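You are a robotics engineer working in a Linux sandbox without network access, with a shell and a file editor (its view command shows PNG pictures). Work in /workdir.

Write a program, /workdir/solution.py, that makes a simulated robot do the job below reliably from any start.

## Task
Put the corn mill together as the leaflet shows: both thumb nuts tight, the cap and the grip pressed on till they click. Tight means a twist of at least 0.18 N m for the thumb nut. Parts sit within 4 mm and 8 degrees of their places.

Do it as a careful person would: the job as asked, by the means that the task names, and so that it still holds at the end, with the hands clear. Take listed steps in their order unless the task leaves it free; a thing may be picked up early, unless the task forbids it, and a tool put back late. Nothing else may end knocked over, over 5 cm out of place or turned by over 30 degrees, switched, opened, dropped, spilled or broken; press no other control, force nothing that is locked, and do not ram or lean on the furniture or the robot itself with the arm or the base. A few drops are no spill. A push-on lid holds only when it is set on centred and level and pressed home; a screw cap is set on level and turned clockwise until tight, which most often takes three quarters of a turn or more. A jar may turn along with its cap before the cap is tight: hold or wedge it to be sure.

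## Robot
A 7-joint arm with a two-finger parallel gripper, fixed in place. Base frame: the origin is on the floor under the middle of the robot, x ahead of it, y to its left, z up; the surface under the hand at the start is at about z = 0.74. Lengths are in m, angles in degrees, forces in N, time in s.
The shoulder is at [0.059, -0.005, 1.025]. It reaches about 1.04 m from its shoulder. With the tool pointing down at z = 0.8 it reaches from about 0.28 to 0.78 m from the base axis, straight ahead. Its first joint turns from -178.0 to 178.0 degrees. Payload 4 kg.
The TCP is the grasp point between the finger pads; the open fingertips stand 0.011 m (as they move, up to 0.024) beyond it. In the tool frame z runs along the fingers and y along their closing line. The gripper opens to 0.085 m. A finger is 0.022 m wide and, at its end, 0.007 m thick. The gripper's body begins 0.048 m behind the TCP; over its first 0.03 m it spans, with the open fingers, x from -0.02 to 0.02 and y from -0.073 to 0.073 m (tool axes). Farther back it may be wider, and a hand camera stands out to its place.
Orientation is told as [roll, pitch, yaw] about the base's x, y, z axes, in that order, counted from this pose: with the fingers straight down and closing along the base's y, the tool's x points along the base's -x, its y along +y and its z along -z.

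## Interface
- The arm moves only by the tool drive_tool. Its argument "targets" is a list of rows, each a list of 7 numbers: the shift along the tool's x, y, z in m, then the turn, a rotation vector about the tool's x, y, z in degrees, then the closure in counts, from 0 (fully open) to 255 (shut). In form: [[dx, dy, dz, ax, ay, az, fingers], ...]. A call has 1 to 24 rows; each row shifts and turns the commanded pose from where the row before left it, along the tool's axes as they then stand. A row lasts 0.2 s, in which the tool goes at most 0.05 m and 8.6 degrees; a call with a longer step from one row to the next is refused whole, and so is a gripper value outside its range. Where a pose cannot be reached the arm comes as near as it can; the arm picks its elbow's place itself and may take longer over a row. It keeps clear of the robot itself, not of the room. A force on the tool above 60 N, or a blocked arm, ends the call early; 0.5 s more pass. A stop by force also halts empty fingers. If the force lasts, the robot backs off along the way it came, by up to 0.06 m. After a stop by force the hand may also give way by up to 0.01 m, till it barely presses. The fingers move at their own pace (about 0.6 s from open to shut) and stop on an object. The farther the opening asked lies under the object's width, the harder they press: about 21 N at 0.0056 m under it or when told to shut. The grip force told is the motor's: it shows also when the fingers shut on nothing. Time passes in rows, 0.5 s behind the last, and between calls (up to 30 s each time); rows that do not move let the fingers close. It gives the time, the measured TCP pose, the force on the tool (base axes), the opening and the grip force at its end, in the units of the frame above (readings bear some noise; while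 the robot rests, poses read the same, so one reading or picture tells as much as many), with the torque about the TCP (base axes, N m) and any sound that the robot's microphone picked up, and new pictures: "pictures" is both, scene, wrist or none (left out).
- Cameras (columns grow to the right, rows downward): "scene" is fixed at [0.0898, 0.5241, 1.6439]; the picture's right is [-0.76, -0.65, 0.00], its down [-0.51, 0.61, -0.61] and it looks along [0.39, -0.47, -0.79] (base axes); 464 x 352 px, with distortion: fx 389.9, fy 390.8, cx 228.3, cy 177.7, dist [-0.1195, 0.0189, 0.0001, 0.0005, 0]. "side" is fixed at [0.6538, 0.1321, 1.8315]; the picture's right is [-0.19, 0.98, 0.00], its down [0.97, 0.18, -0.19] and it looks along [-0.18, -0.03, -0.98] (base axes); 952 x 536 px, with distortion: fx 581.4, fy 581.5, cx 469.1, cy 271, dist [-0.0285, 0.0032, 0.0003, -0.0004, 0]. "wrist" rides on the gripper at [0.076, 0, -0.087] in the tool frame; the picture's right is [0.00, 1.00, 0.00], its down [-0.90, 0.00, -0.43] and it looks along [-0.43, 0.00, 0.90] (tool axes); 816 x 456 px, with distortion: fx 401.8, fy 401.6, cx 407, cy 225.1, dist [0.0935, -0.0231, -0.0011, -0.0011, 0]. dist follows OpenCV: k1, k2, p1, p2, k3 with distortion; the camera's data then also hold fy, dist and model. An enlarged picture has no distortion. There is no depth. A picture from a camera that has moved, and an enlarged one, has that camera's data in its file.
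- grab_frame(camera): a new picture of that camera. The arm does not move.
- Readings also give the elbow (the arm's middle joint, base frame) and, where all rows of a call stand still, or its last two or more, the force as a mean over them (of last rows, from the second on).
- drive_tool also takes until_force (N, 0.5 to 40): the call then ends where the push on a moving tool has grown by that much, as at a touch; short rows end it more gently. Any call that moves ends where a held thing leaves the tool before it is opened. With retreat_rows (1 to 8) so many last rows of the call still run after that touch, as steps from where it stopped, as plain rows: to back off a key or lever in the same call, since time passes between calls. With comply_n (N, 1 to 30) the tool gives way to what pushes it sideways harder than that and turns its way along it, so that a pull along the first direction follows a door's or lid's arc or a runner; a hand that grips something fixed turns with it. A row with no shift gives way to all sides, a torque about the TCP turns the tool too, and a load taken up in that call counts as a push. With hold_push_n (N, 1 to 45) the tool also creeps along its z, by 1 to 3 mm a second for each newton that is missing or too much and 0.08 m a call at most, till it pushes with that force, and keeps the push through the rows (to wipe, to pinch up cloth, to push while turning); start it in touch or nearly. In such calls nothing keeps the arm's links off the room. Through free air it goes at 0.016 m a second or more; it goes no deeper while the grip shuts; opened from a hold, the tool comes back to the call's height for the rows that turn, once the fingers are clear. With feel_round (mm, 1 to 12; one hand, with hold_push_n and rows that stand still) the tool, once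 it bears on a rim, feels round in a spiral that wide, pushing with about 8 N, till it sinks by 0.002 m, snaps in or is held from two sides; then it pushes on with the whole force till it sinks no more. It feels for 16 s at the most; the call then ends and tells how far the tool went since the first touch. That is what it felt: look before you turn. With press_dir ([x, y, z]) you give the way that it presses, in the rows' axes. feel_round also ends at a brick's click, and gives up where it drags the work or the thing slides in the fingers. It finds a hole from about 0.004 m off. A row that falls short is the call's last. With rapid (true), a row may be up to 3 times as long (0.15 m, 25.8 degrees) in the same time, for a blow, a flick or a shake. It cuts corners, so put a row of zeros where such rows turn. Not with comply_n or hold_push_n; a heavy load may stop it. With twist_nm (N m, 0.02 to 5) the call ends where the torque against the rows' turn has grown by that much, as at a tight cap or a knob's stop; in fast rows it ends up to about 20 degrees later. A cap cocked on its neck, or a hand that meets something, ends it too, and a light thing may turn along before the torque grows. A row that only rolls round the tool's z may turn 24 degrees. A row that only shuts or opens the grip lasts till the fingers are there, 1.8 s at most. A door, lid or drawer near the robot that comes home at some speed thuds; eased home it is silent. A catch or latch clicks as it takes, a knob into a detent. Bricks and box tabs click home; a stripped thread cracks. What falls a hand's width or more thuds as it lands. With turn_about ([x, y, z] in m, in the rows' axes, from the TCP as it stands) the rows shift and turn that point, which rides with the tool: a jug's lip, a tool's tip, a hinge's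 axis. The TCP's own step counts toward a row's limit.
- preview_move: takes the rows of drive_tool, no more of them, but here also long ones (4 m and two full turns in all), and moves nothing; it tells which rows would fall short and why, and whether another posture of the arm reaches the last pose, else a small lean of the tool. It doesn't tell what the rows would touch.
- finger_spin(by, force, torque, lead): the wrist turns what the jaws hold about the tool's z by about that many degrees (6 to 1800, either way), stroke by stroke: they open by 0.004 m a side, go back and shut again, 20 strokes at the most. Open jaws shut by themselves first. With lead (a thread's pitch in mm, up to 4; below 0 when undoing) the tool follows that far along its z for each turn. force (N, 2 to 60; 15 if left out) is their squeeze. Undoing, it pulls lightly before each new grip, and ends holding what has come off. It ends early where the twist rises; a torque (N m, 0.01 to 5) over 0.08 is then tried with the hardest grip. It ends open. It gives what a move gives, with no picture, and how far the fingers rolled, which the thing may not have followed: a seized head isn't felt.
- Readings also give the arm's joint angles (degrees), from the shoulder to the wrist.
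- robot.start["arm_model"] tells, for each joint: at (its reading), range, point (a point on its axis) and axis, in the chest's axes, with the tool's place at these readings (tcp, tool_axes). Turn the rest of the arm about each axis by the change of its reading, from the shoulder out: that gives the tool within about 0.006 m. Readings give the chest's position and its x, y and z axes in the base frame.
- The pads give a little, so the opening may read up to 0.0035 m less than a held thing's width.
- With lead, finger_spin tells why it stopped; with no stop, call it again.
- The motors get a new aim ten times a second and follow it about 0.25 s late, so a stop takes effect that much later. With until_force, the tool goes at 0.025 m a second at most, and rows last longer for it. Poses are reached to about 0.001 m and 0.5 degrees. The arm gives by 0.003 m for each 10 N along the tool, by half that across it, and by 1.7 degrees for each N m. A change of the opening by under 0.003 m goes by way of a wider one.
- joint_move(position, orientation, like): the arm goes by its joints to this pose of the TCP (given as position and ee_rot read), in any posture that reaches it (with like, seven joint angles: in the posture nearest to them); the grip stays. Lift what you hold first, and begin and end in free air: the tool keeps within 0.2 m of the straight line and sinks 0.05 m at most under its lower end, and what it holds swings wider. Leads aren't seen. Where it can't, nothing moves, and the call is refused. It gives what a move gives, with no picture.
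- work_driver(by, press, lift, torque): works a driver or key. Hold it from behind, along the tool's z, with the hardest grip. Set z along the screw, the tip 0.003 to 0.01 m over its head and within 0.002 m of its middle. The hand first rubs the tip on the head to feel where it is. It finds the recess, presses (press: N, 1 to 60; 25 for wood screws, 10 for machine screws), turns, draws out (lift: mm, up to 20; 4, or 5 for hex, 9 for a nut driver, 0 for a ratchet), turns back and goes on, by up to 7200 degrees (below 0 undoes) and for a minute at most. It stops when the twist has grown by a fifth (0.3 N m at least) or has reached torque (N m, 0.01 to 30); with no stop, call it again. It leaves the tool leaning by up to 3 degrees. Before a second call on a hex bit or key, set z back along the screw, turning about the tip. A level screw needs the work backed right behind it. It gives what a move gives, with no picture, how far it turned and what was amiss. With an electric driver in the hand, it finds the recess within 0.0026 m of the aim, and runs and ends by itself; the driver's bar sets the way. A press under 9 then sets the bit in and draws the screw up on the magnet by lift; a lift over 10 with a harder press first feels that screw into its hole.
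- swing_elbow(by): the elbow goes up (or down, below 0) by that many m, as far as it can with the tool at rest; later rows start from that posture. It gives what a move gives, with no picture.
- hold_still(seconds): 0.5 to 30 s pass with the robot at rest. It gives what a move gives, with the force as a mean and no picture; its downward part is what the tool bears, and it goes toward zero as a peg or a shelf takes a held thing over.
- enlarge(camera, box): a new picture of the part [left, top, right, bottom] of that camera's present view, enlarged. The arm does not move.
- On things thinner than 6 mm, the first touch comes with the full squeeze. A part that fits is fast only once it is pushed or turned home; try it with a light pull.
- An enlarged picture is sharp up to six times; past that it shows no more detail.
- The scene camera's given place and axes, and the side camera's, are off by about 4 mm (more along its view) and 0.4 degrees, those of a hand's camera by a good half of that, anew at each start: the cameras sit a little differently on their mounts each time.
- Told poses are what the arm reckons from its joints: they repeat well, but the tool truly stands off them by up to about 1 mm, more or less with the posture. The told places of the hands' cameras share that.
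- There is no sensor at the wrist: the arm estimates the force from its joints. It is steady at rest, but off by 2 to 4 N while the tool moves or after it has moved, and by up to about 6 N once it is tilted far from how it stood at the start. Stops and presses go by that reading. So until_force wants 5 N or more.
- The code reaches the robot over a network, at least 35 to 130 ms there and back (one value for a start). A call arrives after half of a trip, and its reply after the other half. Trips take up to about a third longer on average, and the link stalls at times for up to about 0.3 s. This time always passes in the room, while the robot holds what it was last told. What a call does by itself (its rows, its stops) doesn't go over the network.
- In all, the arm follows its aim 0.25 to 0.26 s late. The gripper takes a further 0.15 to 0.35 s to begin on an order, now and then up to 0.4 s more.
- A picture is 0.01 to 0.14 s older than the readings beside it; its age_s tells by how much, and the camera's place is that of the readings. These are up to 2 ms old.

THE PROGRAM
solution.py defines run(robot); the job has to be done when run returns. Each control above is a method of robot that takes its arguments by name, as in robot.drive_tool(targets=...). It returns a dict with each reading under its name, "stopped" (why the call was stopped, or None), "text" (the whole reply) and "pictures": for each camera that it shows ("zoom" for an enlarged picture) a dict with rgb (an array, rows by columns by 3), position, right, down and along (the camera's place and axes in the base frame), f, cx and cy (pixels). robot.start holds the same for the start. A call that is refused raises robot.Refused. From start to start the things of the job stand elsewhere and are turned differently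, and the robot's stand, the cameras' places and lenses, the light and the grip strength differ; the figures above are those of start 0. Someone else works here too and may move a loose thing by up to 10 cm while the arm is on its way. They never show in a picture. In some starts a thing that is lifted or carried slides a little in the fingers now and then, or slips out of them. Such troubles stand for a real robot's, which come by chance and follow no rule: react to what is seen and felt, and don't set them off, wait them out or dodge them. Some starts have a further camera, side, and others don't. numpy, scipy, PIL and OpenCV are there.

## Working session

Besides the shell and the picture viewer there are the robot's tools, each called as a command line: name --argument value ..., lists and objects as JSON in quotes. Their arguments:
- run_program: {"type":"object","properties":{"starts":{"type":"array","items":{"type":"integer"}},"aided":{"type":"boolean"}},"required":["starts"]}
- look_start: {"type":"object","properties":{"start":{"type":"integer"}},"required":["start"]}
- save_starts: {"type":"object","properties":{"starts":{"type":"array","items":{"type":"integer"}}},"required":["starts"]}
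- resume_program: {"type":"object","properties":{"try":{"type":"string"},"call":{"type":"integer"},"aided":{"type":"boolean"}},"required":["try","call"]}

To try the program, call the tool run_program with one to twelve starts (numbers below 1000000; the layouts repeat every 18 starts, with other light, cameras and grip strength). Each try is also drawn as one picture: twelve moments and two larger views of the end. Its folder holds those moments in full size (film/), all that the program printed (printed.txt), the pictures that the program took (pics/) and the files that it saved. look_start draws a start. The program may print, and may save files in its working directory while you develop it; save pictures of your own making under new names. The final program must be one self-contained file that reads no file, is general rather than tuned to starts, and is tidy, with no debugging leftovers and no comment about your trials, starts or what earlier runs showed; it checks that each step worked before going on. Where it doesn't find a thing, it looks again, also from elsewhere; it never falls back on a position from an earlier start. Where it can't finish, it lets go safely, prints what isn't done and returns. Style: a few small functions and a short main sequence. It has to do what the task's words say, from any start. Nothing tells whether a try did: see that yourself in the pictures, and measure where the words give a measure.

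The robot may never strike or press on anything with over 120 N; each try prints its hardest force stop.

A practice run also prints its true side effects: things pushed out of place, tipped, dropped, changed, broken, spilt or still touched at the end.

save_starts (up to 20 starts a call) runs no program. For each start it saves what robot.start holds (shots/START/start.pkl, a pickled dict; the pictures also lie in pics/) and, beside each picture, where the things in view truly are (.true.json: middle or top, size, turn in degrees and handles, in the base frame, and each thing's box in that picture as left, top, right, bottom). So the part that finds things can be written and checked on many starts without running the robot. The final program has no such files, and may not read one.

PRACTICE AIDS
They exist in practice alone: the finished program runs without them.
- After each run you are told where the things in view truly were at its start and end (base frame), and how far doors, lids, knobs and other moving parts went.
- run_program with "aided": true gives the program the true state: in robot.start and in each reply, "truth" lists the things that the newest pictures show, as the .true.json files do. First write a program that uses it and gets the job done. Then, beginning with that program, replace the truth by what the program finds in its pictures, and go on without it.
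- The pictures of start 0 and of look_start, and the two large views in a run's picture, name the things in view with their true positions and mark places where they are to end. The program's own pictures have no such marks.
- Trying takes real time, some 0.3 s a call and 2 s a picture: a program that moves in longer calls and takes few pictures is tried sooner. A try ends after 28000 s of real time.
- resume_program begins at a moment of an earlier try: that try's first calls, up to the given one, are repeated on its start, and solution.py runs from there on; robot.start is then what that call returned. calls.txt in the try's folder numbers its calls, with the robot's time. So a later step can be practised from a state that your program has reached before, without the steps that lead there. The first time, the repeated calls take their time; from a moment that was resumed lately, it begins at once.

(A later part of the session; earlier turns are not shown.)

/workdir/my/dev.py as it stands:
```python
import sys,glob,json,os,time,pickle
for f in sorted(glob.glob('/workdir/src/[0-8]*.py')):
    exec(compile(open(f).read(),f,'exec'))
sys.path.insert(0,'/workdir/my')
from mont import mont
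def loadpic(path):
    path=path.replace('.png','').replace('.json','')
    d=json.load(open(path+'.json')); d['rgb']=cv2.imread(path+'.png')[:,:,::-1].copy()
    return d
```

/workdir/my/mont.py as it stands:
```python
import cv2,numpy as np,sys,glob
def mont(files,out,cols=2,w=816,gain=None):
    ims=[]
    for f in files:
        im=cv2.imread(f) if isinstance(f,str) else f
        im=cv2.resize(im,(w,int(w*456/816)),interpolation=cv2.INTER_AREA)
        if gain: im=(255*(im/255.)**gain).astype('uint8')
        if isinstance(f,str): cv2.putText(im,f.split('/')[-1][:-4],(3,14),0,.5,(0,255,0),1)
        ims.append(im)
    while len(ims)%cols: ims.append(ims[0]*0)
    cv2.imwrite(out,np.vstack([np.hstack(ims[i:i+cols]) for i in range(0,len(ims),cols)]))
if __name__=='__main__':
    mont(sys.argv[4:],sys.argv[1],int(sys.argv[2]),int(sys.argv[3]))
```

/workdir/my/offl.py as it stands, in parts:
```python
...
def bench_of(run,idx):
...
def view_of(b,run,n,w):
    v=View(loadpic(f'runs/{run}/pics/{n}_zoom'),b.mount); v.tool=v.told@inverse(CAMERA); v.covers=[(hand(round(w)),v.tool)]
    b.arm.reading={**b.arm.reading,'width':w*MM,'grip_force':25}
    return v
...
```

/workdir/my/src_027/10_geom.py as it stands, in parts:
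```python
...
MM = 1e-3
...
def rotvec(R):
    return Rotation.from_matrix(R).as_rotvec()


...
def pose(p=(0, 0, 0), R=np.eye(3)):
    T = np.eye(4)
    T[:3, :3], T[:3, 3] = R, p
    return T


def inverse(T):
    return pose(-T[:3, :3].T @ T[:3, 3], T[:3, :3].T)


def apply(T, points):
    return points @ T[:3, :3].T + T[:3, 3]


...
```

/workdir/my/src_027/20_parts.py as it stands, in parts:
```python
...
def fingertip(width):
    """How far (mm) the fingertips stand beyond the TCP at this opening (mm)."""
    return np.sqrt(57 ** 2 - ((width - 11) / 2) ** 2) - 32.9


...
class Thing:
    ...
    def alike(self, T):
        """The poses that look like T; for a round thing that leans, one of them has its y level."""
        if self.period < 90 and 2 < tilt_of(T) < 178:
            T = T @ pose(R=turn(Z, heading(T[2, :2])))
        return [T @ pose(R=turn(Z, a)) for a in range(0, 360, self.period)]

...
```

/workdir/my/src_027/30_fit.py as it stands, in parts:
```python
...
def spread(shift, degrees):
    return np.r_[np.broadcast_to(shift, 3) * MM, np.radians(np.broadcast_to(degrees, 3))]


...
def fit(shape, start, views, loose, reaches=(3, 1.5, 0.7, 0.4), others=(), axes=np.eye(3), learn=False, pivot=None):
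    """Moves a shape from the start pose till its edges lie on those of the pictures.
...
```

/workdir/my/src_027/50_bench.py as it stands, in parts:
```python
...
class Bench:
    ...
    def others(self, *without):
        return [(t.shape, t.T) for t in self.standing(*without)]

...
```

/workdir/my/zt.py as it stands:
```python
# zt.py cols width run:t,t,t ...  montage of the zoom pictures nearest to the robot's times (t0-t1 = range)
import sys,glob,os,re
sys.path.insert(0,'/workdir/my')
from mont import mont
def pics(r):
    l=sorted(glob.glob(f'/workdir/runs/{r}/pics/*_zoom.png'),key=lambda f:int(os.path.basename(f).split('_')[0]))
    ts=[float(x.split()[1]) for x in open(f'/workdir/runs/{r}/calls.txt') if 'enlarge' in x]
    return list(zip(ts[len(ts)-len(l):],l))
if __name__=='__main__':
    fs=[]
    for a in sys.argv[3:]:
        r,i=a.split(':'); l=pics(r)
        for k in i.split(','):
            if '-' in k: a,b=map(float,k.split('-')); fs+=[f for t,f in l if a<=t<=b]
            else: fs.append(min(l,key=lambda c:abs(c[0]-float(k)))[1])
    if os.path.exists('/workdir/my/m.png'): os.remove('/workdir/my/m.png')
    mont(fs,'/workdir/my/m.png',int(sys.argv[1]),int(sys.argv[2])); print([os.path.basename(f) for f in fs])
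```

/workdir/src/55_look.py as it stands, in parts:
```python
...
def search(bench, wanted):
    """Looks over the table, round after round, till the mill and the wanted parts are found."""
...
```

```bash
cd /workdir; cat src/70_steps.py src/80_main.py; cat my/devtail.py
```

```text
# ---------------------------------------------------------------- the steps of the leaflet

DRAWER_WAY = Shape([Box(-35, 35, -200, -75, 12.5, 90), Box(-60, 60, -180, -75, 15, 90), Box(-85, 85, -215, -75, 58, 200)])
YARD = Shape([Box(-125, 125, -115, 115, 0, 170)])
DRAWER_OUT, DRAWER_RUN = 0.04, 0.068
SAG = pose(R=turn(Y, 2.3))


def drawer_way(bench, T):
    """The room that the drawer and the hand still need in front of the mill at T."""
    return [] if bench.parts[0].mounted else [(DRAWER_WAY, T)]


def upright(T, point, yaw):
    """The pose of the tool pointing down at a point (mm) of the frame T."""
    return T @ pose(np.array(point) * MM, turn(Z, yaw) @ DOWN)


def blocking(things, zones, margin):
    return [t for t in things if t.T is not None and in_the_way(t.shape, t.T, zones, margin)]


def hemmed_in(bench):
    """The parts that the hand would hardly get at once the mill has grown."""
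    bench.tower.T = bench.mill.T
    found = [p for p in bench.loose() if p.home[2, 3] > 0.1 and p.score
             and np.linalg.norm(p.middle - bench.mill.middle) < 0.26 and not bench.plan(p, p.alike(p.T), bound=6)]
    bench.tower.T = None
    return found


def workable(bench, T, strain):
    """Whether the hand reaches all places of the mill at T with this little strain, and the drawer has its way."""
    tops = [[bench.arm.strain(upright(T, (x, 0, z), yaw)) for yaw in range(0, 360, 45)]
            for x, z in ((-POST, 215), (POST, 215), (CRANK_ARM, 260))]
    front = [[max(bench.arm.strain(upright(T, (0, y, 60), yaw)) for y in (-165, -96)) for yaw in (90, -90)]]
    return all(min(strains) < strain for strains in tops + front * len(drawer_way(bench, T))) \
        and not blocking([bench.leaflet, bench.napkin], drawer_way(bench, T), (0.8 - strain) * 0.03 + 0.002)


def tow_track(bench):
    """The poses along the shortest straight and free way to a handy place for the mill; none if it needs none."""
    start, parts = bench.mill.T, bench.standing(*bench.scenery)
    if workable(bench, start, 0.75):
        return []
    inward, tracks = heading(bench.arm.shoulder - start[:3, 3]), []
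    for side in sorted(range(-75, 76, 5), key=abs):
        track = []
        for length in np.arange(0.01, 0.17, 0.01):
            track.append(shifted(start, turn(Z, inward + side) @ X * length))
            if bench.gap(BODY, track[-1], 0.01, parts, False) < min(0.008, 0.1 * length):
                break
            if workable(bench, track[-1], 0.4):
                tracks.append(track)
                break
    return min(tracks, key=len, default=[])


def tow(bench, shift):
    """Takes the mill by its seat and draws it along; the fingers close along the way as nearly as the posts allow."""
    arm, mill = bench.arm, bench.mill
    tools = [T for yaw in range(0, 360, 10) for T in [upright(mill.T, (0, 0, 83.5 + fingertip(72)), yaw)]
             if all(bench.gap(hand(85), backed(T, up), 4 * MM) >= 4 * MM for up in (0, 0.03))]
    if not tools:
        raise Trouble("the hand finds no room at the mill's seat")
    T = min(tools, key=lambda T: bench.pose_cost(T) + bench.pose_cost(shifted(T, shift)) + 4 * abs(T[:3, 0] @ unit(shift)))
    bench.travel(bench.raised(backed(T, 0.1), 0), OPEN)
    mill.score = None
    if not arm.feel(T, 8, 5 * MM):
        arm.fingers(0)
        if 68 < arm.width < 75:
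            arm.feel(shifted(T, shift + 3 * MM * unit(shift)), 35, 4 * MM)
            note(bench, f" towed {((arm.pose - T)[:3, 3] / MM).round(1)} of {(shift / MM).round(1)} {arm.reading['force']} w {arm.width:.1f}")
            bench.shift_mill(shifted(mill.T, (arm.pose[:3, 3] - T[:3, 3]) * [1, 1, 0]))
        arm.fingers(OPEN)
    arm.move(bench.raised(backed(arm.aim, 0.11), 0), 0.02)
    inspect_mill(bench)


def make_room(bench):
    """Brings the mill within reach, and clears the drawer's way and the narrow places round the mill."""
    for _ in range(12):
        track = tow_track(bench)
        swept, yard = [(BODY, T) for T in track], [(YARD, T) for T in track[-1:]]
        way = drawer_way(bench, (track or [bench.mill.T])[-1])
        parts = blocking(bench.loose(), swept, 0.012) + blocking(bench.loose()[1:], way, 0.003)
        parts += [p for p in blocking(bench.loose(), yard, MM) if not blocking([p], [(YARD, bench.mill.T)], MM)]
        note(bench, f"room: tow {len(track)} blocking {[p.name for p in parts]}")
        if parts := parts or (not track and hemmed_in(bench)):
            set_aside(bench, parts[0], swept + yard + way)
        elif track:
            tow(bench, track[-1][:3, 3] - bench.mill.T[:3, 3])
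        else:
            return
    raise Trouble("the drawer's way stays blocked")


def home_of(bench, part):
    """Where a part belongs; the cap and the grip go by the crank, which sags."""
    crank = bench.parts[7]
    if part.name == "cap":
        return pose(crank.T[:3, 3] + (part.home - crank.home)[:3, 3], bench.mill.T[:3, :3])
    return (crank.T @ inverse(crank.home) if part.name == "grip" else bench.mill.T) @ part.home


def in_place(bench, part):
    """Whether a part is found in its place, or so far in it that only turning or pushing it home is left."""
    off = inverse(home_of(bench, part)) @ part.T
    x, y, z = off[:3, 3] / MM
    if part.name == "drawer":
        return abs(x) < 5 and -70 < y < 4 and abs(z) < 8 and angle_of(off) < 9
    over = {"nut": 8, "cap": 6, "grip": 12}.get(part.name, 3)
    return np.hypot(x, y) < 3 and -3.5 < z < over and tilt_of(off) < 6


def confirm(bench, part, home):
    """Checks by a picture that a part sits in its place, and counts it as mounted only then."""
    points, others = apply(home, part.shape.hull), bench.others(part)
    T, matched = fit(part.shape, home, [bench.picture(points, 0.02)], spread([1.5, 1.5, 0.3], [0.3, 0.3, 2]),
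                     (2, 1, 0.5, 0.3), others)
    note(bench, f" confirm {matched:.2f} {((inverse(home) @ T)[:3, 3] / MM).round(1)} {angle_of(inverse(home) @ T):.1f}")
    if matched < 0.6 * part.score or np.linalg.norm(T[:3, 3] - home[:3, 3]) > 2.5 * MM:
        views = two_looks(bench, part, home, 0.27)
        starts = [shifted(home, height * MM * Z) for height in (0, 5, 10, 17, 25)]
        T, matched = max((fit(part.shape, T, views, FREE, (4, 2, 1, 0.5), others) for T in starts), key=lambda c: c[1])
        note(bench, f" again {matched:.2f} {((inverse(home) @ T)[:3, 3] / MM).round(1)} {angle_of(inverse(home) @ T):.1f}")
        if matched < 0.5 * part.score:
            forget(part)
            raise Trouble(f"the {part.name} does not show in its place")
    part.T, part.mounted = T, np.linalg.norm(T[:3, 3] - home[:3, 3]) < 3.5 * MM and angle_of(inverse(home) @ T) < 6
    if not part.mounted:
        raise Trouble(f"the {part.name} is not quite in its place")


def thread_bar(bench, goal, dodge):
    """Lowers the held bar over the spindle's square, centres its hole on the pin, and takes it past the shoulder."""
    arm, spindle = bench.arm, bench.parts[2]
    if lower(bench, goal, [0.0555], beyond=-0.035) < 0.038:
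        view = bench.picture(apply(spindle.T, PIN.hull), 0.012)
        loose, bar = spread([2, 2, 0.05], 0.05), view.tool @ bench.hold
        pin, matched = fit(PIN, spindle.T, [view], loose, (3, 2, 1, 0.5, 0.25), [(BAR, bar)])
        bar, _ = fit(BAR, bar, [view], loose, (1, 0.5, 0.25), [(PIN, pin)])
        offset = (apply(pin, PIN.middle) - bar[:3, 3]) * [1, 1, 0] * (matched > 0.35)
        centred = shifted(arm.pose, offset + 0.6 * dodge)
        arm.settle(centred, bench.hold[:3, 3], 0.25 * MM)
        note(bench, f" pin {matched:.2f} {(offset / MM).round(2)} left {((arm.pose - centred)[:3, 3] / MM).round(2)}")
        arm.feel(shifted(arm.aim, -0.011 * Z))
    return height_over(bench, goal)


def seat(bench, part, base, home, short=4.5 * MM):
    """Fetches a part and lowers it to its home on the base, or at most short over it. Returns where that home is."""
    arm, up = bench.arm, home[:3, 2]
    goal = fetch(bench, part, part.alike(home), part.entry[0] * up)
    for dodge in (0 * X, 0 * X, *(turn(Z, a) @ X * 0.7 * MM for a in (0, 180, 90, 270))):
        view = hover(bench, goal, part.entry[0] * up)
        insist_on_grasp(bench, goal, part.entry[0] * up)
        aim = aim_at(bench, goal, base, view)
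        if part.name != "bar":
            height = lower(bench, shifted(aim, dodge), part.entry, up, 7 * MM if base is bench.mill else 2 * MM)
        elif (height := thread_bar(bench, aim, dodge)) < 0.027:
            height = lower(bench, shifted(aim, dodge), part.entry[1:])
        rim = min(part.entry[0], 0.024 if part.name == "bar" else 0.03) + 3 * MM
        while short < height < rim and not arm.clicked:
            arm.feel_round(-up)
            rim, height = height - 2 * MM, height_over(bench, aim, up)
            note(bench, f" felt {(((arm.pose @ bench.hold) - aim)[:3, 3] / MM).round(1)} {str(arm.reading['stopped'])[:70]}")
        if -4.5 * MM < height < short or arm.clicked:
            return aim
        arm.move(shifted(arm.aim, (part.entry[0] + 0.012 - height) * up), 0.01)
    bench.mill.score = None
    raise Trouble(f"the {part.name} does not go down into its place")


def set_on(bench, part, settling=np.eye(4)):
    home = home_of(bench, part)
    if not part.mounted:
        home = seat(bench, part, bench.mill, home)
        let_go(bench)
    confirm(bench, part, home @ settling)


def slide_in(bench, drawer):
    """Sets the drawer's end on the sill, slides it into its opening, and lets go of it there."""
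    arm = bench.arm
    make_room(bench)
    out = -bench.mill.T[:3, 1]
    goal = fetch(bench, drawer, [shifted(bench.mill.T @ drawer.home, DRAWER_OUT * out + 2 * MM * Z)], DRAWER_RUN * out)
    hover(bench, goal, DRAWER_RUN * out)
    insist_on_grasp(bench, goal, DRAWER_RUN * out)
    tool = goal @ inverse(bench.hold)
    before = shifted(tool, 0.062 * out + 3 * MM * Z)
    if not arm.feel(before, step=4 * MM):
        arm.settle(before, apply(bench.hold, DRAWER.high * Y))
        for inward, down in ((0, 5.5 * MM), (0.014, 0), (0.048, -2 * MM)):
            if arm.feel(shifted(arm.aim, -inward * out - down * Z), step=4 * MM) and inward:
                break
    note(bench, f" in {((inverse(goal) @ arm.pose @ bench.hold)[:3, 3] / MM).round(1)}")
    if np.linalg.norm(arm.pose[:3, 3] - tool[:3, 3]) > 0.012:
        arm.move(shifted(tool, DRAWER_RUN * out), 0.01)
        bench.mill.score = None
        raise Trouble("the drawer does not go into its opening")
    let_go(bench)
    drawer.mounted = True


def fit_drawer(bench, drawer):
    """Slides the drawer in, and pushes it home with the backs of the shut fingers."""
    arm, again = bench.arm, drawer.mounted
    if not again:
        slide_in(bench, drawer)
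    start, end = min(([upright(bench.mill.T, (0, y, 46), yaw) for y in (-158, -90)] for yaw in (90, -90)),
                     key=lambda poses: sum(map(bench.pose_cost, poses)))
    bench.travel(bench.raised(backed(start, 0.06), 0), 0)
    if not arm.feel(start, 8, 5 * MM):
        arm.feel(end, 8, 3 * MM)
    beyond = (inverse(bench.mill.T) @ arm.pose)[1, 3] + 96.5 * MM
    note(bench, f" pushed {beyond / MM:.1f}")
    arm.move(blend(arm.aim, start, 0.2), 0.01)
    arm.move(bench.raised(backed(arm.aim, 0.09), 0), 0.02)
    if abs(beyond) > 3 * MM:
        bench.mill.score = None
        if again and beyond > 0:
            forget(drawer)
        raise Trouble("the drawer is not pushed home")
    drawer.T = bench.mill.T @ drawer.home


def spin(bench, by, torque):
    """Turns the nut between the fingers on. Returns whether the twist has reached the torque."""
    stopped = bench.arm.call("finger_spin", by=by, force=15, torque=torque, lead=1) or ""
    bench.arm.aim, bench.arm.opening = bench.arm.pose, 42
    note(bench, f" spin {bench.arm.reading.get('fingers rolled')} {stopped}")
    if stopped and "twist" not in stopped:
        raise Trouble(f"the nut does not turn on: {stopped}")
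    return bool(stopped)


def fit_nut(bench, nut):
    arm = bench.arm
    if not nut.mounted:
        nut.T = seat(bench, nut, bench.mill, home_of(bench, nut), 7.8 * MM)
        bench.held, nut.mounted = None, True
        if np.linalg.norm(bench.hold[:2, 3]) < 1.5 * MM and tilt_of(bench.hold) > 177:
            spin(bench, 360, 0.2)
        else:
            arm.fingers(42)
    else:
        nut.T = home_of(bench, nut)
        bench.travel(min((upright(nut.T, (0, 0, 70), yaw) for yaw in range(0, 360, 30)), key=bench.pose_cost), 42)
    for _ in range(8):
        T = pose(apply(nut.T, (4 + fingertip(28)) * MM * Z), swing(arm.aim[:3, 2], -Z) @ arm.aim[:3, :3])
        arm.feel(T, 10, 4 * MM)
        arm.settle(T, within=0.5 * MM)
        if tight := spin(bench, 720, 0.2):
            spin(bench, 60, 0.33)
            break
    arm.move(bench.raised(backed(arm.aim, 0.065), 0), 0.02)
    arm.unroll()
    if not tight:
        raise Trouble("the nut does not get tight")
    confirm(bench, nut, nut.T)


def square_spindle(bench):
    """Turns the spindle's square in line with the bar, by pinching it."""
    arm = bench.arm
    T = min((upright(bench.mill.T, (0, 0, 184 + fingertip(8)), yaw) for yaw in range(0, 360, 90)),
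            key=lambda T: sum(bench.pose_cost(T @ pose(R=turn(Z, a))) for a in (0, 30)))
    bench.travel(bench.raised(backed(T, 0.04), 0), 24)
    if not arm.feel(T, 8, 5 * MM):
        for _ in range(4):
            arm.settle(T)
            arm.fingers(0)
            note(bench, f" pinch {arm.width:.1f}")
            square = arm.width < 8.2
            arm.move(arm.aim @ pose(R=turn(Z, 0 if square else 27)))
            arm.fingers(24)
            arm.move(T)
            if square:
                return arm.move(bench.raised(backed(T, 0.04), 0), 0.02)
    raise Trouble("the spindle's square does not turn in line")


def fit_crank(bench, crank):
    if not crank.mounted:
        square_spindle(bench)
        set_on(bench, crank, SAG)


def swing_crank(bench, T):
    crank, _, grip = bench.parts[7:]
    crank.T = T
    if grip.mounted:
        grip.T = T @ inverse(crank.home) @ grip.home


def inspect_crank(bench, crank):
    """Finds how far the mounted crank has swung from the bar, and how it sags."""
    home, views = bench.mill.T @ crank.home, two_looks(bench, crank, crank.T, 0.28)
    for yaws in ([heading((inverse(home) @ crank.T)[:3, 0])], range(-180, 180, 6)):
        T, matched = max((fit(CRANK, home @ pose(R=turn(Z, yaw)) @ SAG, views, spread([1, 1, 0.4], [0.4, 1.5, 4]),
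                              (4, 2, 1, 0.5, 0.3), bench.others(crank), home[:3, :3] @ turn(Z, yaw), pivot=0 * Z)
                          for yaw in yaws), key=lambda c: c[1])
        off = inverse(home) @ T
        note(bench, f" crank {matched:.2f} {(off[:3, 3] / MM).round(1)} {np.degrees(rotvec(off[:3, :3])).round(1)}")
        if matched > 0.45:
            swing_crank(bench, T)
            return heading(off[:3, 0])
    bench.mill.score = None
    raise Trouble("the crank does not show on the spindle")


def true_crank(bench, crank):
    """Swings the mounted crank in line with the bar if it is not, by a pinch on its arm."""
    arm = bench.arm
    for _ in range(10):
        swung = inspect_crank(bench, crank)
        if abs(swung) < 3.5:
            return
        step = np.clip(swung, -25, 25)
        line_up = bench.mill.T @ pose(R=turn(Z, swung - step))
        T = min((upright(line_up, (36, 0, 182 + fingertip(13)), yaw) for yaw in (0, 180)), key=bench.pose_cost)
        bench.travel(bench.raised(backed(T, 0.07), 0), 30 + 1.8 * abs(step))
        if not arm.feel(T, 8, 5 * MM):
            arm.settle(T)
            for opening in (*np.arange(arm.opening, 16, -8), 0, 26):
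                arm.fingers(opening)
            swing_crank(bench, line_up @ crank.home @ SAG)
        arm.move(bench.raised(backed(T, 0.07), 0), 0.02)
    raise Trouble("the crank does not swing in line")


def press_on(bench, part):
    """Sets the cap or the grip on its pin, and presses till it clicks."""
    arm, crank = bench.arm, bench.parts[7]
    true_crank(bench, crank)
    home = home_of(bench, part)
    if not part.mounted:
        arm.clicked = False
        home = seat(bench, part, crank, home, 5 * MM)
        for _ in range(6):
            if not arm.clicked:
                arm.drive([shifted(arm.aim, -1.5 * MM * Z)])
                note(bench, f" press {(((arm.pose @ bench.hold) - home)[:3, 3] / MM).round(1)} {arm.reading['force']} {arm.clicked}")
        let_go(bench)
        part.mounted = arm.clicked
        if not arm.clicked:
            confirm(bench, part, home)
    if not arm.clicked:
        top = part.shape.high[2] / MM + fingertip(0)
        T = min((upright(home, (0, 0, top), yaw) for yaw in range(0, 360, 30)), key=bench.pose_cost)
        bench.travel(bench.raised(backed(T, 0.02), 0), 0)
        arm.feel(backed(T, -0.008), 20, MM)
        arm.move(bench.raised(backed(T, 0.05), 0), 0.02)
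    if not arm.clicked:
        raise Trouble(f"the {part.name} has not clicked")
    if part.name == "grip":
        true_crank(bench, crank)


STEPS = {"drawer": fit_drawer, "nut": fit_nut, "crank": fit_crank, "cap": press_on, "grip": press_on}


# ---------------------------------------------------------------- the job

def note(bench, text, data=None):
    print(f"[{bench.arm.reading['t']:.0f}] {text}")


def clear_hand(bench):
    """Recovers from a trouble; if the held part finds no place, it is lowered till it rests and let go."""
    for last in (False, False, True):
        try:
            if last and bench.held:
                bench.arm.feel(shifted(bench.arm.aim, -0.3 * Z), step=5 * MM)
                part = bench.held
                let_go(bench)
                forget(part)
            return recover(bench)
        except Exception as trouble:
            note(bench, f"TROUBLE in recovery: {trouble}")


def mount(bench, part):
    """Puts one part in its place, after a new search for whatever is not known to be where it was."""
    bench.arm.clicked = False
    bench.arm.lift_elbow()
    if bench.arm.twisted():
        note(bench, f"TWISTED {bench.arm.reading['joint angles']}")
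        unwind(bench)
    if not all(thing.score for thing in (bench.mill, *bench.loose())):
        search(bench, [part, *bench.loose()])
    part.mounted = part.mounted or in_place(bench, part)
    STEPS.get(part.name, set_on)(bench, part)


def run(robot):
    bench, troubles = Bench(robot), collections.Counter()
    with contextlib.suppress(Trouble):
        calibrate(bench)
    done, last = 0, None
    while done < len(bench.parts) and troubles[part := bench.parts[done]] < 8:
        try:
            mount(bench, part)
            done += 1
        except Exception as trouble:
            note(bench, f"TROUBLE {trouble}")
            troubles[part], last = troubles[part] + 1, trouble
            clear_hand(bench)
            if part.name == "hopper":
                done -= 1  # The spindle stands free till the hopper is on, so it is checked again.
    clear_hand(bench)
    if done < len(bench.parts):
        print(f"Not done: {', '.join(p.name for p in bench.parts[done:])} ({last}).")
    else:
        print("The mill is put together.")


# ---- development only
import pickle, sys, time, traceback
_mount = mount
_log = open("log.txt", "w")


def note(bench, text, data=None):
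    if data:
        pickle.dump((snapshot(bench), bench.parts.index(data[0]), data[1], [(v.rgb, v.told, v.f, v.centre, v.covers[0][1], bench.arm.width) for v in data[2]]), open(f"heap{bench.arm.reading['t']:.0f}.pkl", "wb"))
    print(f"[{bench.arm.reading['t']:.0f}] {text}", file=_log, flush=True)
    if text.startswith("TROUBLE") and not isinstance(sys.exc_info()[1], Trouble):
        print(traceback.format_exc()[-400:], file=_log, flush=True)
        if 'BUGS' in globals():
            raise SystemExit
        globals()['BUGS'] = 1
        text = "TROUBLE BUG " + text
    if text.startswith(("TROUBLE", "TWISTED", "INJECTED")):
        print(f"[{bench.arm.reading['t']:.0f}] {'slip' if 'held thing left' in text else text[:90].replace('TROUBLE ', '')}", end="; ")


def snapshot(bench):
    things = [bench.mill, *bench.parts, *bench.scenery]
    return dict(things=[(t.T, t.score, t.mounted) for t in things], mount=(bench.mount.T, bench.mount.stiff),
                napkin=None if bench.napkin.shape is None else bench.napkin.shape.solids[0].outline / MM,
                footing=bench.footing, aim=bench.arm.aim, opening=bench.arm.opening, t=bench.arm.reading["t"],
                start={k: v for k, v in bench.robot.start.items() if k != "pictures"},
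                lens={k: (v.shape if k == "rgb" else v) for k, v in bench.lens.items()})


def mount(bench, part):
    if part is not globals().get('_last'):
        globals()['_last'] = part
        pickle.dump(snapshot(bench), open(f"state{bench.parts.index(part)}.pkl", "wb"))
        note(bench, f"== {part.name} cpu {time.process_time():.0f} q {bench.arm.reading['joint angles']}")
    _mount(bench, part)
```

```bash
cd /workdir; grep -n "" runs/027_start143/log.txt | sed -n '/== bar/,/== nut/p' | cut -c1-170 | head -90; python3 my/zt.py 3 520 027_start143:410,424,435,524,581
```

```text
46:[401] == bar cpu 81 q [-3.3, 47.9, 12.2, 55.1, -26.5, 92.8, -42.1]
47:[410] pick bar cost 0.8 lean 0 seen 0.96/0.89 [ 0.2 -0.1  0.1]
48:[424]  hold 0.62 0.67 w 23.9 [-0.4  0.   0.1] [-0.   0.8 -0.1]
49:[424]  base 0.67 [-0.8 -0.5 -0. ]
50:[434]  down [ 0.2 -0.4 56. ]
51:[435]  hold 0.61 0.67 w 23.9 [0.1 0.  0.2] [0.  0.2 0. ]
52:[435]  base 0.64 [-0.7 -0.3 -0. ]
53:[448]  down [ 0.4 -0.3 55.7]
54:[449]  hold 0.61 0.66 w 23.9 [ 0.1 -0.   0. ] [-0. -0.  0.]
55:[449]  base 0.66 [-0.7 -0.6 -0.1]
56:[461]  down [-0.   0.6 55.8]
57:[462]  hold 0.61 0.67 w 23.9 [ 0.2 -0.   0. ] [-0.  0.  0.]
58:[462]  base 0.67 [-0.6 -0.4 -0.1]
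59:[474]  down [ 0.5  0.2 55.8]
60:[476]  hold 0.62 0.67 w 23.9 [-0.1 -0.  -0. ] [ 0.  -0.1  0. ]
61:[476]  base 0.65 [-0.7 -0.3 -0. ]
62:[488]  down [ 0.3  0.3 55.6]
63:[490]  hold 0.60 0.67 w 23.9 [-0.1  0.   0. ] [-0. -0.  0.]
64:[490]  base 0.63 [-0.7 -0.6 -0. ]
65:[502]  down [ 0.2 -0.3 55.7]
66:[502] TROUBLE the bar does not go down into its place
67:[509]  hold 0.58 0.63 w 23.9 [0.3 0.  0.2] [ 0.  -0.6  0.1]
68:[520]  down [0.7 0.1 0.6]
69:[524]  put 0.54 [ 1.1 -0.3 -0. ]
70:[528] inspect bar: bar 0.61 at [ 0.478 -0.347  0.74 ] tilt 0
71:[568] mill 0.69 at [0.6466 0.074  0.7402] -87.5 [0, 0]
72:[581] pick bar cost 0.1 lean 0 seen 0.56/0.61 [ 1.5 -0.1 -0. ]
73:[596]  hold 0.64 0.64 w 23.9 [ 0.2  0.1 -0.2] [-0.   1.1 -0.1]
74:[596]  base 0.66 [-0.3 -0.5 -0.1]
75:[605]  down [ 0.7 -0.5 55.7]
76:[607]  hold 0.62 0.62 w 23.9 [ 0.3  0.  -0.1] [0. 0. 0.]
77:[607]  base 0.65 [-0.2 -0.3 -0.1]
78:[615]  down [-0.2 -0.4 55.6]
79:[617]  hold 0.63 0.63 w 23.9 [-0.1 -0.  -0. ] [ 0. -0.  0.]
80:[617]  base 0.66 [-0.2 -0.3 -0. ]
81:[625]  down [ 0.6  0.3 55.5]
82:[627]  hold 0.62 0.62 w 23.9 [ 0.2  0.  -0. ] [ 0. -0.  0.]
83:[627]  base 0.65 [-0.1 -0.2 -0. ]
84:[635]  down [-0.1  0.6 55.7]
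85:[637]  hold 0.63 0.63 w 23.9 [-0.2  0.  -0.1] [ 0.  -0.1  0. ]
86:[637]  base 0.65 [-0.3 -0.3  0. ]
87:[646]  down [-0.1 -0.1 55.7]
88:[647]  hold 0.63 0.63 w 23.9 [ 0.3 -0.   0.1] [0. 0. 0.]
89:[647]  base 0.63 [-0.1 -0.3  0.1]
90:[656]  down [ 0.   0.2 55.5]
91:[657] TROUBLE the bar does not go down into its place
92:[663]  hold 0.60 0.60 w 23.9 [0.6 0.  0.1] [ 0.  -0.6  0.1]
93:[671]  down [ 0.3 -0.3  0.6]
94:[675]  put 0.63 [ 5.9 -0.5 -0. ]
95:[714] mill 0.69 at [0.6465 0.074  0.7403] -87.5 [0, 0]
96:[724] pick bar cost 0.1 lean 0 seen 0.60/0.61 [ 0.1 -0.1  0. ]
97:[743]  hold 0.67 0.67 w 23.9 [-0.7  0.1 -0.3] [-0.   1.  -0.1]
98:[743]  base 0.67 [-0.2 -0.2 -0.1]
99:[751]  down [ 0.5 -0.2 55.8]
100:[753]  hold 0.67 0.67 w 23.9 [ 0.3  0.  -0.1] [-0. -0.  0.]
101:[753]  base 0.68 [-0.2 -0.3 -0.1]
102:[761]  down [ 0.1 -0.3 55.9]
103:[763]  hold 0.67 0.67 w 23.9 [-0.2 -0.  -0. ] [-0.  0.  0.]
104:[763]  base 0.68 [-0.3 -0.5 -0. ]
105:[768]  down [ 0.3  0.2 55.8]
106:[769]  hold 0.67 0.67 w 23.9 [ 0.1  0.  -0. ] [-0. -0.  0.]
107:[769]  base 0.67 [-0.4 -0.4 -0.1]
108:[778]  down [-0.7  0.2 56. ]
109:[779]  hold 0.67 0.67 w 23.9 [-0.1 -0.  -0. ] [-0.  0.  0.]
110:[779]  base 0.68 [ 0.  -0.2 -0.1]
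111:[788]  down [ 1.2 -0.1 55.8]
112:[790]  hold 0.68 0.68 w 23.9 [0. 0. 0.] [-0. -0.  0.]
113:[790]  base 0.66 [-0.1 -0.2 -0. ]
114:[798]  down [ 0.4  0.2 55.8]
115:[799] TROUBLE the bar does not go down into its place
116:[805]  hold 0.64 0.64 w 23.9 [ 0.4 -0.   0.2] [-0.  -0.4  0.1]
117:[814]  down [ 0.5 -0.2  0.6]
118:[817]  put 0.60 [ 1.1 -0.4 -0. ]
119:[856] mill 0.69 at [0.6465 0.0738 0.7403] -87.5 [0, 0]
120:[867] pick bar cost 0.1 lean 0 seen 0.60/0.61 [-0.2 -0.1  0. ]
121:[879]  hold 0.67 0.67 w 23.9 [-0.4  0.1  0. ] [-0.   0.7 -0.2]
122:[879]  base 0.65 [-0.3 -0.1 -0.1]
123:[884]  down [ 0.7 -0.2 55.9]
124:[886]  hold 0.67 0.67 w 23.9 [0. 0. 0.] [-0.  0. -0.]
125:[886]  base 0.67 [ 0.   0.  -0.1]
126:[894]  down [ 0.4  0.  55.7]
127:[896]  hold 0.67 0.67 w 23.9 [-0.1 -0.  -0. ] [0. 0. 0.]
128:[896]  base 0.68 [-0.3 -0.2 -0.1]
129:[904]  down [ 0.4  0.3 55.8]
130:[906]  hold 0.67 0.67 w 23.9 [0. 0. 0.] [-0. -0.  0.]
131:[906]  base 0.69 [-0.1 -0.1 -0.1]
132:[911]  down [ 0.2  0.1 55.8]
133:[912]  hold 0.67 0.67 w 23.9 [-0.1 -0.  -0. ] [-0.  0.  0.]
134:[912]  base 0.69 [-0.1  0.1 -0.1]
135:[921]  down [ 0.  -0.1 55.9]
['297_zoom.png', '306_zoom.png', '313_zoom.png', '384_zoom.png', '422_zoom.png']
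```

View /workdir/my/m.png

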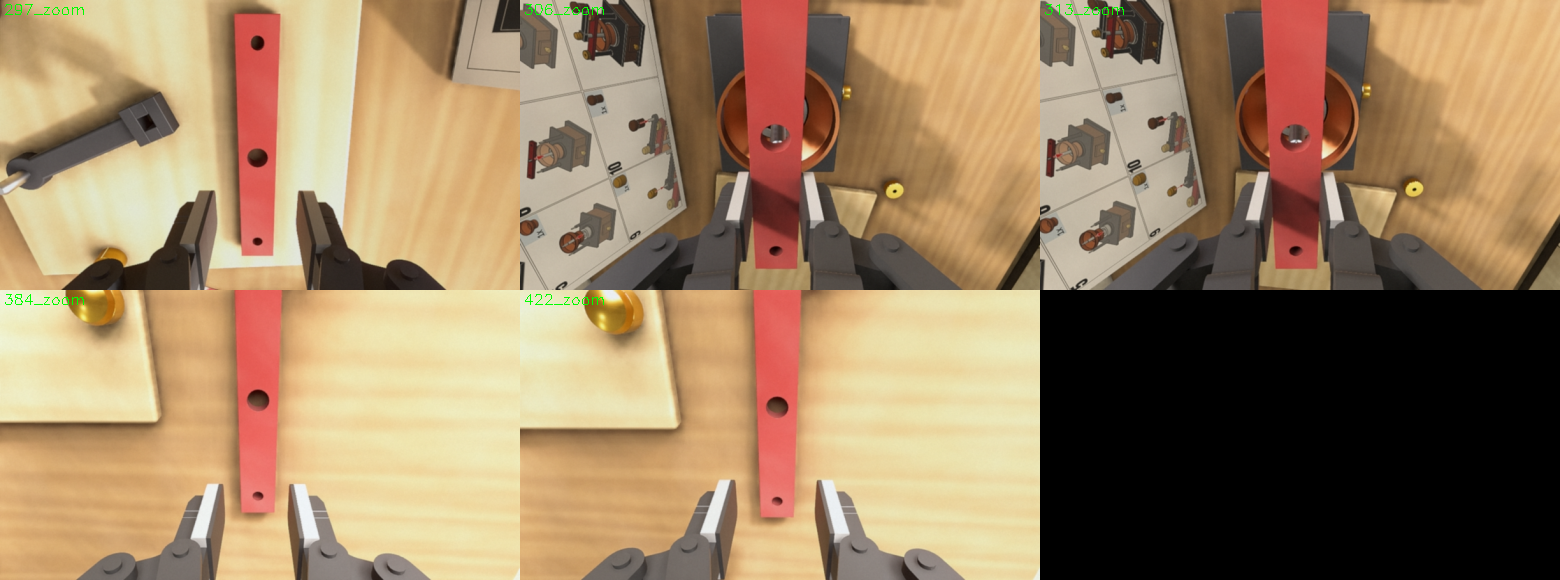

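```bash
cd /workdir; cat my/offl.py; grep -n "" runs/027_start143/log.txt | sed -n '136,175p' | cut -c1-150
```

```text
exec(open('/workdir/my/dev.py').read())
import types
def note(b,t,d=None): print(t)
def bench_of(run,idx):
    s=pickle.load(open(f'runs/{run}/state{idx}.pkl','rb'))
    robot=types.SimpleNamespace(start={**s['start'],'pictures':{'wrist':{**s['lens'],'rgb':np.zeros(s['lens']['rgb'],np.uint8)}}})
    b=Bench(robot)
    for t,(T,sc,m) in zip([b.mill,*b.parts,*b.scenery],s['things']): t.T,t.score,t.mounted=T,sc,m
    b.mount.T,b.mount.stiff=s['mount']
    if s['napkin'] is not None: b.napkin.shape=Shape([Lathe(s['napkin'])])
    b.footing=s['footing']
    return b
def view_of(b,run,n,w):
    v=View(loadpic(f'runs/{run}/pics/{n}_zoom'),b.mount); v.tool=v.told@inverse(CAMERA); v.covers=[(hand(round(w)),v.tool)]
    b.arm.reading={**b.arm.reading,'width':w*MM,'grip_force':25}
    return v
if __name__=='__main__':
  for run,idx,pi,w,tip,ns,sc in (('015_start69',0,2,11.9,74,('201','233','253'),.5),('015_start57',9,9,29.3,24,('721','757','760'),.76)):
    b=bench_of(run,idx); p=b.parts[pi]; p.score=sc
    for n in ns:
        g=Grasp(pose([0,0,(tip+fingertip(p.grasps[0].width))*MM],DOWN),p.grasps[0].width,0,0)
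        b.held,b.grasp,b.hold=p,g,inverse(g.T); t=time.process_time()
        check_hold(b,view_of(b,run,n,w)); print('   ',n,round(time.process_time()-t,1))
136:[923]  hold 0.67 0.67 w 23.9 [ 0.  0. -0.] [-0.  0.  0.]
137:[923]  base 0.66 [-0.1 -0.2 -0.1]
138:[930]  down [ 0.7  0.4 56. ]
139:[931] TROUBLE the bar does not go down into its place
140:[937]  hold 0.65 0.65 w 23.9 [ 0.4 -0.   0.2] [-0.  -0.4  0.1]
141:[945]  down [-0.8 -0.2  0.6]
142:[949]  put 0.59 [ 1.8 -0.4 -0. ]
143:[990] mill 0.69 at [0.6467 0.074  0.7404] -87.4 [0, 0]
144:[1000] pick bar cost 0.1 lean 0 seen 0.62/0.61 [ 3.9 -0.1 -0.1]
145:[1016]  hold 0.69 0.69 w 23.9 [0.5 0.1 0.1] [ 0.   0.5 -0. ]
146:[1016]  base 0.69 [-0.4 -0.1 -0.1]
147:[1025]  down [ 0.8 -0.2 56. ]
148:[1026]  hold 0.69 0.69 w 23.9 [0.1 0.  0.2] [-0.   0.2 -0. ]
149:[1026]  base 0.66 [-0.4 -0.2 -0.1]
150:[1035]  down [ 0.3 -0.1 55.6]
151:[1036]  hold 0.69 0.69 w 23.9 [-0.  0.  0.] [0. 0. 0.]
152:[1036]  base 0.64 [-0.4 -0.4 -0. ]
153:[1045]  down [ 0.6  0.3 55.6]
154:[1046]  hold 0.70 0.70 w 23.9 [-0.  0. -0.] [ 0. -0. -0.]
155:[1046]  base 0.69 [-0.3 -0.1 -0.1]
156:[1055]  down [-0.   0.3 55.7]
157:[1057]  hold 0.68 0.68 w 23.9 [ 0.1 -0.   0.1] [ 0. -0. -0.]
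158:[1057]  base 0.68 [-0.4 -0.2 -0. ]
159:[1065]  down [ 0.2  0.2 55.5]
160:[1067]  hold 0.68 0.68 w 23.9 [-0.1  0.  -0. ] [ 0.  0. -0.]
161:[1067]  base 0.68 [-0.3 -0.  -0. ]
162:[1075]  down [-0.1  0.3 55.5]
163:[1076] TROUBLE the bar does not go down into its place
164:[1082]  hold 0.66 0.66 w 23.9 [0.8 0.  0.2] [ 0.  -0.5  0.1]
165:[1090]  down [ 0.4 -0.   0.3]
166:[1094]  put 0.65 [ 4.  -0.2 -0. ]
167:[1112] forgetting bar 0.74
168:[1133] mill 0.69 at [0.6466 0.0738 0.7404] -87.4 [0, 0]
169:[1147] inspect bar: bar 0.91 at [ 0.485 -0.347  0.74 ] tilt 0
170:[1152] pick bar cost 0.1 lean 0 seen 0.89/0.91 [-0.6 -0.4  0.2]
171:[1169]  hold 0.86 0.86 w 23.9 [0.8 0.1 0.1] [-0.   0.2 -0.2]
172:[1169]  base 0.68 [-0.4  0.  -0.1]
173:[1178]  down [ 1.3 -0.1 36.4]
174:[1182]  pin 0.87 [-1.    0.85  0.  ] left [-0.5   0.65 -0.3 ]
175:[1193]  down [ 0.4 -0.   0. ]
```

```bash
cd /workdir; cat > /tmp/a.py <<'E'
exec(open('/workdir/my/offl.py').read().split("if __name__")[0])
run='027_start143'
b=bench_of(run,4); p=b.parts[4]; print(p.score, p.T[:3,3])
plan=b.plan(p,p.alike(b.mill.T@p.home),p.entry[0]*Z,p.lean,6); g=plan.grasp; print(g.T[:3,3],g.cost)
b.held,b.grasp,b.hold=p,g,inverse(g.T)
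v=view_of(b,run,306,23.9)
pinch=v.tool@pose((fingertip(23.9)-6)*MM*Z); exp=v.tool@b.hold
for x in range(-30,31,3):
    st=pinch@pose(np.array([x,0,0])*MM)@inverse(pinch)@exp
    T,m=fit(p.shape,st,[v],spread([3,.3,3],[4,6,1]),(3,1.5,.7,.4),b.others(),v.tool[:3,:3],pivot=apply(inverse(st),pinch[:3,3]))
    ch=inverse(v.tool)@T@inverse(b.hold)
    print(x,round(m,2),(ch[:3,3]/MM).round(1),np.degrees(rotvec(ch[:3,:3])).round(1))
E
python3 /tmp/a.py
```

```text
0.8918538297889175 [ 0.67814907 -0.18097864  0.75197593]
[0.         0.         0.02572817] 0.08
-30 0.53 [-33.1   0.3   2. ] [ 0.7  2.6 -0.1]
-27 0.53 [-26.9  -0.1   0.4] [-0.6  0.7 -0.1]
-24 0.53 [-26.9  -0.    0.7] [-0.2  1.2 -0.1]
-21 0.53 [-23.3  -0.    0.8] [-0.3  1.3 -0.1]
-18 0.56 [-17.2  -0.2   0.9] [-0.8  1.5 -0.1]
-15 0.56 [-15.9  -0.    0.4] [-0.2  0.9 -0.1]
-12 0.56 [-14.9   0.1   0.1] [ 0.3  0.7 -0.1]
-9 0.57 [-7.9 -0.1  0.4] [-0.5  1.1 -0.1]
-6 0.58 [-5.2  0.1  0.6] [ 0.2  1.2 -0.1]
-3 0.58 [-4.  -0.4  0.2] [-1.4  1.1 -0.1]
0 0.58 [-3.3 -0.1  0.1] [-0.4  0.9 -0.1]
3 0.66 [ 1.8 -0.   0.2] [-0.   0.8 -0.1]
6 0.67 [ 9.  -0.1  0.7] [-0.2  1.8 -0.1]
9 0.66 [ 9.7 -0.   0.5] [ 0.1  1.6 -0.1]
12 0.66 [10.4  0.1  0.3] [ 0.2  1.4 -0.1]
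15 0.66 [13.1 -0.  -0.1] [ 0.   0.6 -0.1]
18 0.71 [23.1 -0.1  0.7] [-0.1  3.3 -0.1]
21 0.77 [27.  -0.1  0.1] [-0.1  1.8 -0.1]
24 0.8 [28.7 -0.1 -0.1] [-0.2  1.2 -0.1]
27 0.88 [30.9 -0.1 -0.4] [-0.2  0.2 -0.1]
30 0.87 [31.  -0.1 -0.4] [-0.2  0.2 -0.1]
```

```bash
cd /workdir; cat > /tmp/b.py <<'E'
import glob,re,collections,numpy as np
rat=collections.defaultdict(list)
for f in sorted(glob.glob('runs/02[4-7]_*/log.txt')+glob.glob('runs/019_*/log.txt')):
    name=None;sc=None
    for l in open(f):
        m=re.search(r'pick (\w+) .*seen ([\d.]+)/([\d.]+)',l)
        if m: name,sc=m[1],float(m[3])
        m=re.search(r'hold ([\d.]+) ([\d.]+) w ([\d.]+) \[(.*?)\] \[(.*?)\]',l)
        if m:
            a,b=float(m[1]),float(m[2]); d=np.array(m[4].split(),float); r=np.array(m[5].split(),float)
            rat[name].append((a,b,a/sc))
            if np.abs(d).max()>4 or np.abs(r).max()>5: print(f[5:-8],name,sc,l.strip())
for k,v in rat.items():
    v=np.array(v); print(k,len(v),np.percentile(v[:,0],[2,10,50,90]).round(2),np.percentile(v[:,2],[2,10,50,90]).round(2), np.percentile(v[:,1]-v[:,0],[50,75,90,98]).round(2))
E
python3 /tmp/b.py | cut -c1-150
```

```text
019_start76 hopper 0.89 [400]  hold 0.27 0.83 w 2.4 [4.7 0.5 1.4] [ 0.9 -3.7 -0.4]
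019_start78 hopper 0.9 [413]  hold 0.32 0.93 w 3.7 [-6.6 -0.1 -2.1] [-0.6 -1.8 -0.2]
019_start85 hopper 0.89 [420]  hold 0.37 0.88 w 4.9 [-7.2  1.1 -0.4] [2.6 6.4 0.5]
019_start86 drawer 0.57 [198]  hold 0.43 0.65 w 55.9 [0.2 1.3 1.7] [ 4.9 -5.2 -0.7]
019_start86 ring 0.74 [316]  hold 0.32 0.79 w 54.1 [0.4 0.1 8.6] [-0.1 -0.4 -0. ]
024_start103 hopper 0.9 [367]  hold 0.87 0.87 w 4.7 [-4.9  0.5 -0.7] [0.9 2.7 0.6]
024_start104 hopper 0.89 [358]  hold 0.42 0.91 w 3.1 [-5.4 -0.1 -1.8] [ 0.2  1.9 -0.9]
024_start105 hopper 0.81 [444]  hold 0.79 0.79 w 63.6 [-1.5 -0.3  4.2] [-0.1  0.5 -0.2]
024_start96 hopper 0.9 [334]  hold 0.41 0.94 w 2.6 [-5.7  0.  -2.9] [0.3 1.5 0.1]
024_start99 cap 0.86 [1179]  hold 0.62 0.86 w 21.6 [-3.1 -0.7  5. ] [-3.   5.9 -0.2]
025_start109 hopper 0.8 [474]  hold 0.90 0.90 w 3.2 [-3.1 -0.  -2. ] [0.6 7.3 0.2]
025_start120 hopper 0.9 [342]  hold 0.87 0.87 w 4.4 [-4.4 -0.5 -0.4] [-1.1  1.  -0.7]
025_start125 hopper 0.9 [434]  hold 0.48 0.87 w 5.2 [ 4.3 -0.8 -2.6] [-2.1 -1.6  0.3]
026_start108 hopper 0.87 [430]  hold 0.90 0.90 w 3.0 [-4.6  0.2 -1.7] [0.1 7.3 0.6]
026_start108 hopper 0.87 [493]  hold 0.25 0.81 w 4.1 [-0.7 -0.3  2.2] [-0.8 10.   0.3]
026_start108 hopper 0.87 [580]  hold 0.57 0.83 w 4.8 [-0.7 -0.8 -0.6] [-2.9  6.5  0.1]
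026_start108 hopper 0.87 [637]  hold 0.37 0.85 w 4.4 [-1.5  0.   1.9] [-0.5  9.  -0.1]
026_start108 hopper 0.87 [716]  hold 0.83 0.83 w 5.9 [-1.3  0.3  0.3] [ 0.7  6.6 -0.4]
026_start108 hopper 0.87 [801]  hold 0.55 0.82 w 4.4 [-2.4 -0.3  1. ] [-1.   8.3  1. ]
026_start108 hopper 0.87 [897]  hold 0.38 0.82 w 3.0 [-2.6  1.   2.8] [3.6 8.4 1. ]
026_start108 hopper 0.87 [974]  hold 0.80 0.80 w 3.3 [-0.8  0.6  1.8] [ 1.   6.5 -0.7]
026_start108 hopper 0.87 [1074]  hold 0.82 0.82 w 3.7 [-0.2 -0.2  2.6] [-0.6  5.8  0.2]
026_start119 hopper 0.86 [692]  hold 0.28 0.92 w 2.3 [-13.8   0.8  -6.6] [ 1.3 12.1  1.3]
027_start130 crank 0.72 [1937]  hold 0.14 0.23 w 7.9 [ 9.3 -0.2  6.6] [-2.5 -0.2  1.9]
027_start137 hopper 0.89 [776]  hold 0.20 0.81 w 2.4 [-12.3  -0.3   2. ] [-0.5 33.   0.3]
grip 52 [0.66 0.68 0.77 0.88] [0.85 0.89 1.03 1.31] [0. 0. 0. 0.]
drawer 56 [0.46 0.54 0.59 0.67] [0.76 0.82 0.99 1.15] [0.   0.   0.02 0.07]
ring 51 [0.78 0.81 0.85 0.88] [0.94 1.04 1.1  1.19] [0. 0. 0. 0.]
spindle 75 [0.49 0.53 0.65 0.7 ] [0.79 0.89 1.13 1.28] [0.   0.   0.01 0.04]
hopper 76 [0.26 0.4  0.83 0.88] [0.3  0.45 0.95 1.  ] [0.   0.26 0.48 0.61]
bar 79 [0.6  0.62 0.81 0.89] [0.68 0.88 1.02 1.1 ] [0.   0.   0.   0.06]
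nut 107 [0.63 0.83 0.88 0.92] [0.84 0.97 1.05 1.1 ] [0. 0. 0. 0.]
crank 55 [0.56 0.64 0.79 0.83] [0.72 0.93 1.05 1.2 ] [0.   0.   0.   0.08]
cap 51 [0.69 0.8  0.86 0.91] [0.91 0.93 1.01 1.23] [0. 0. 0. 0.]
```

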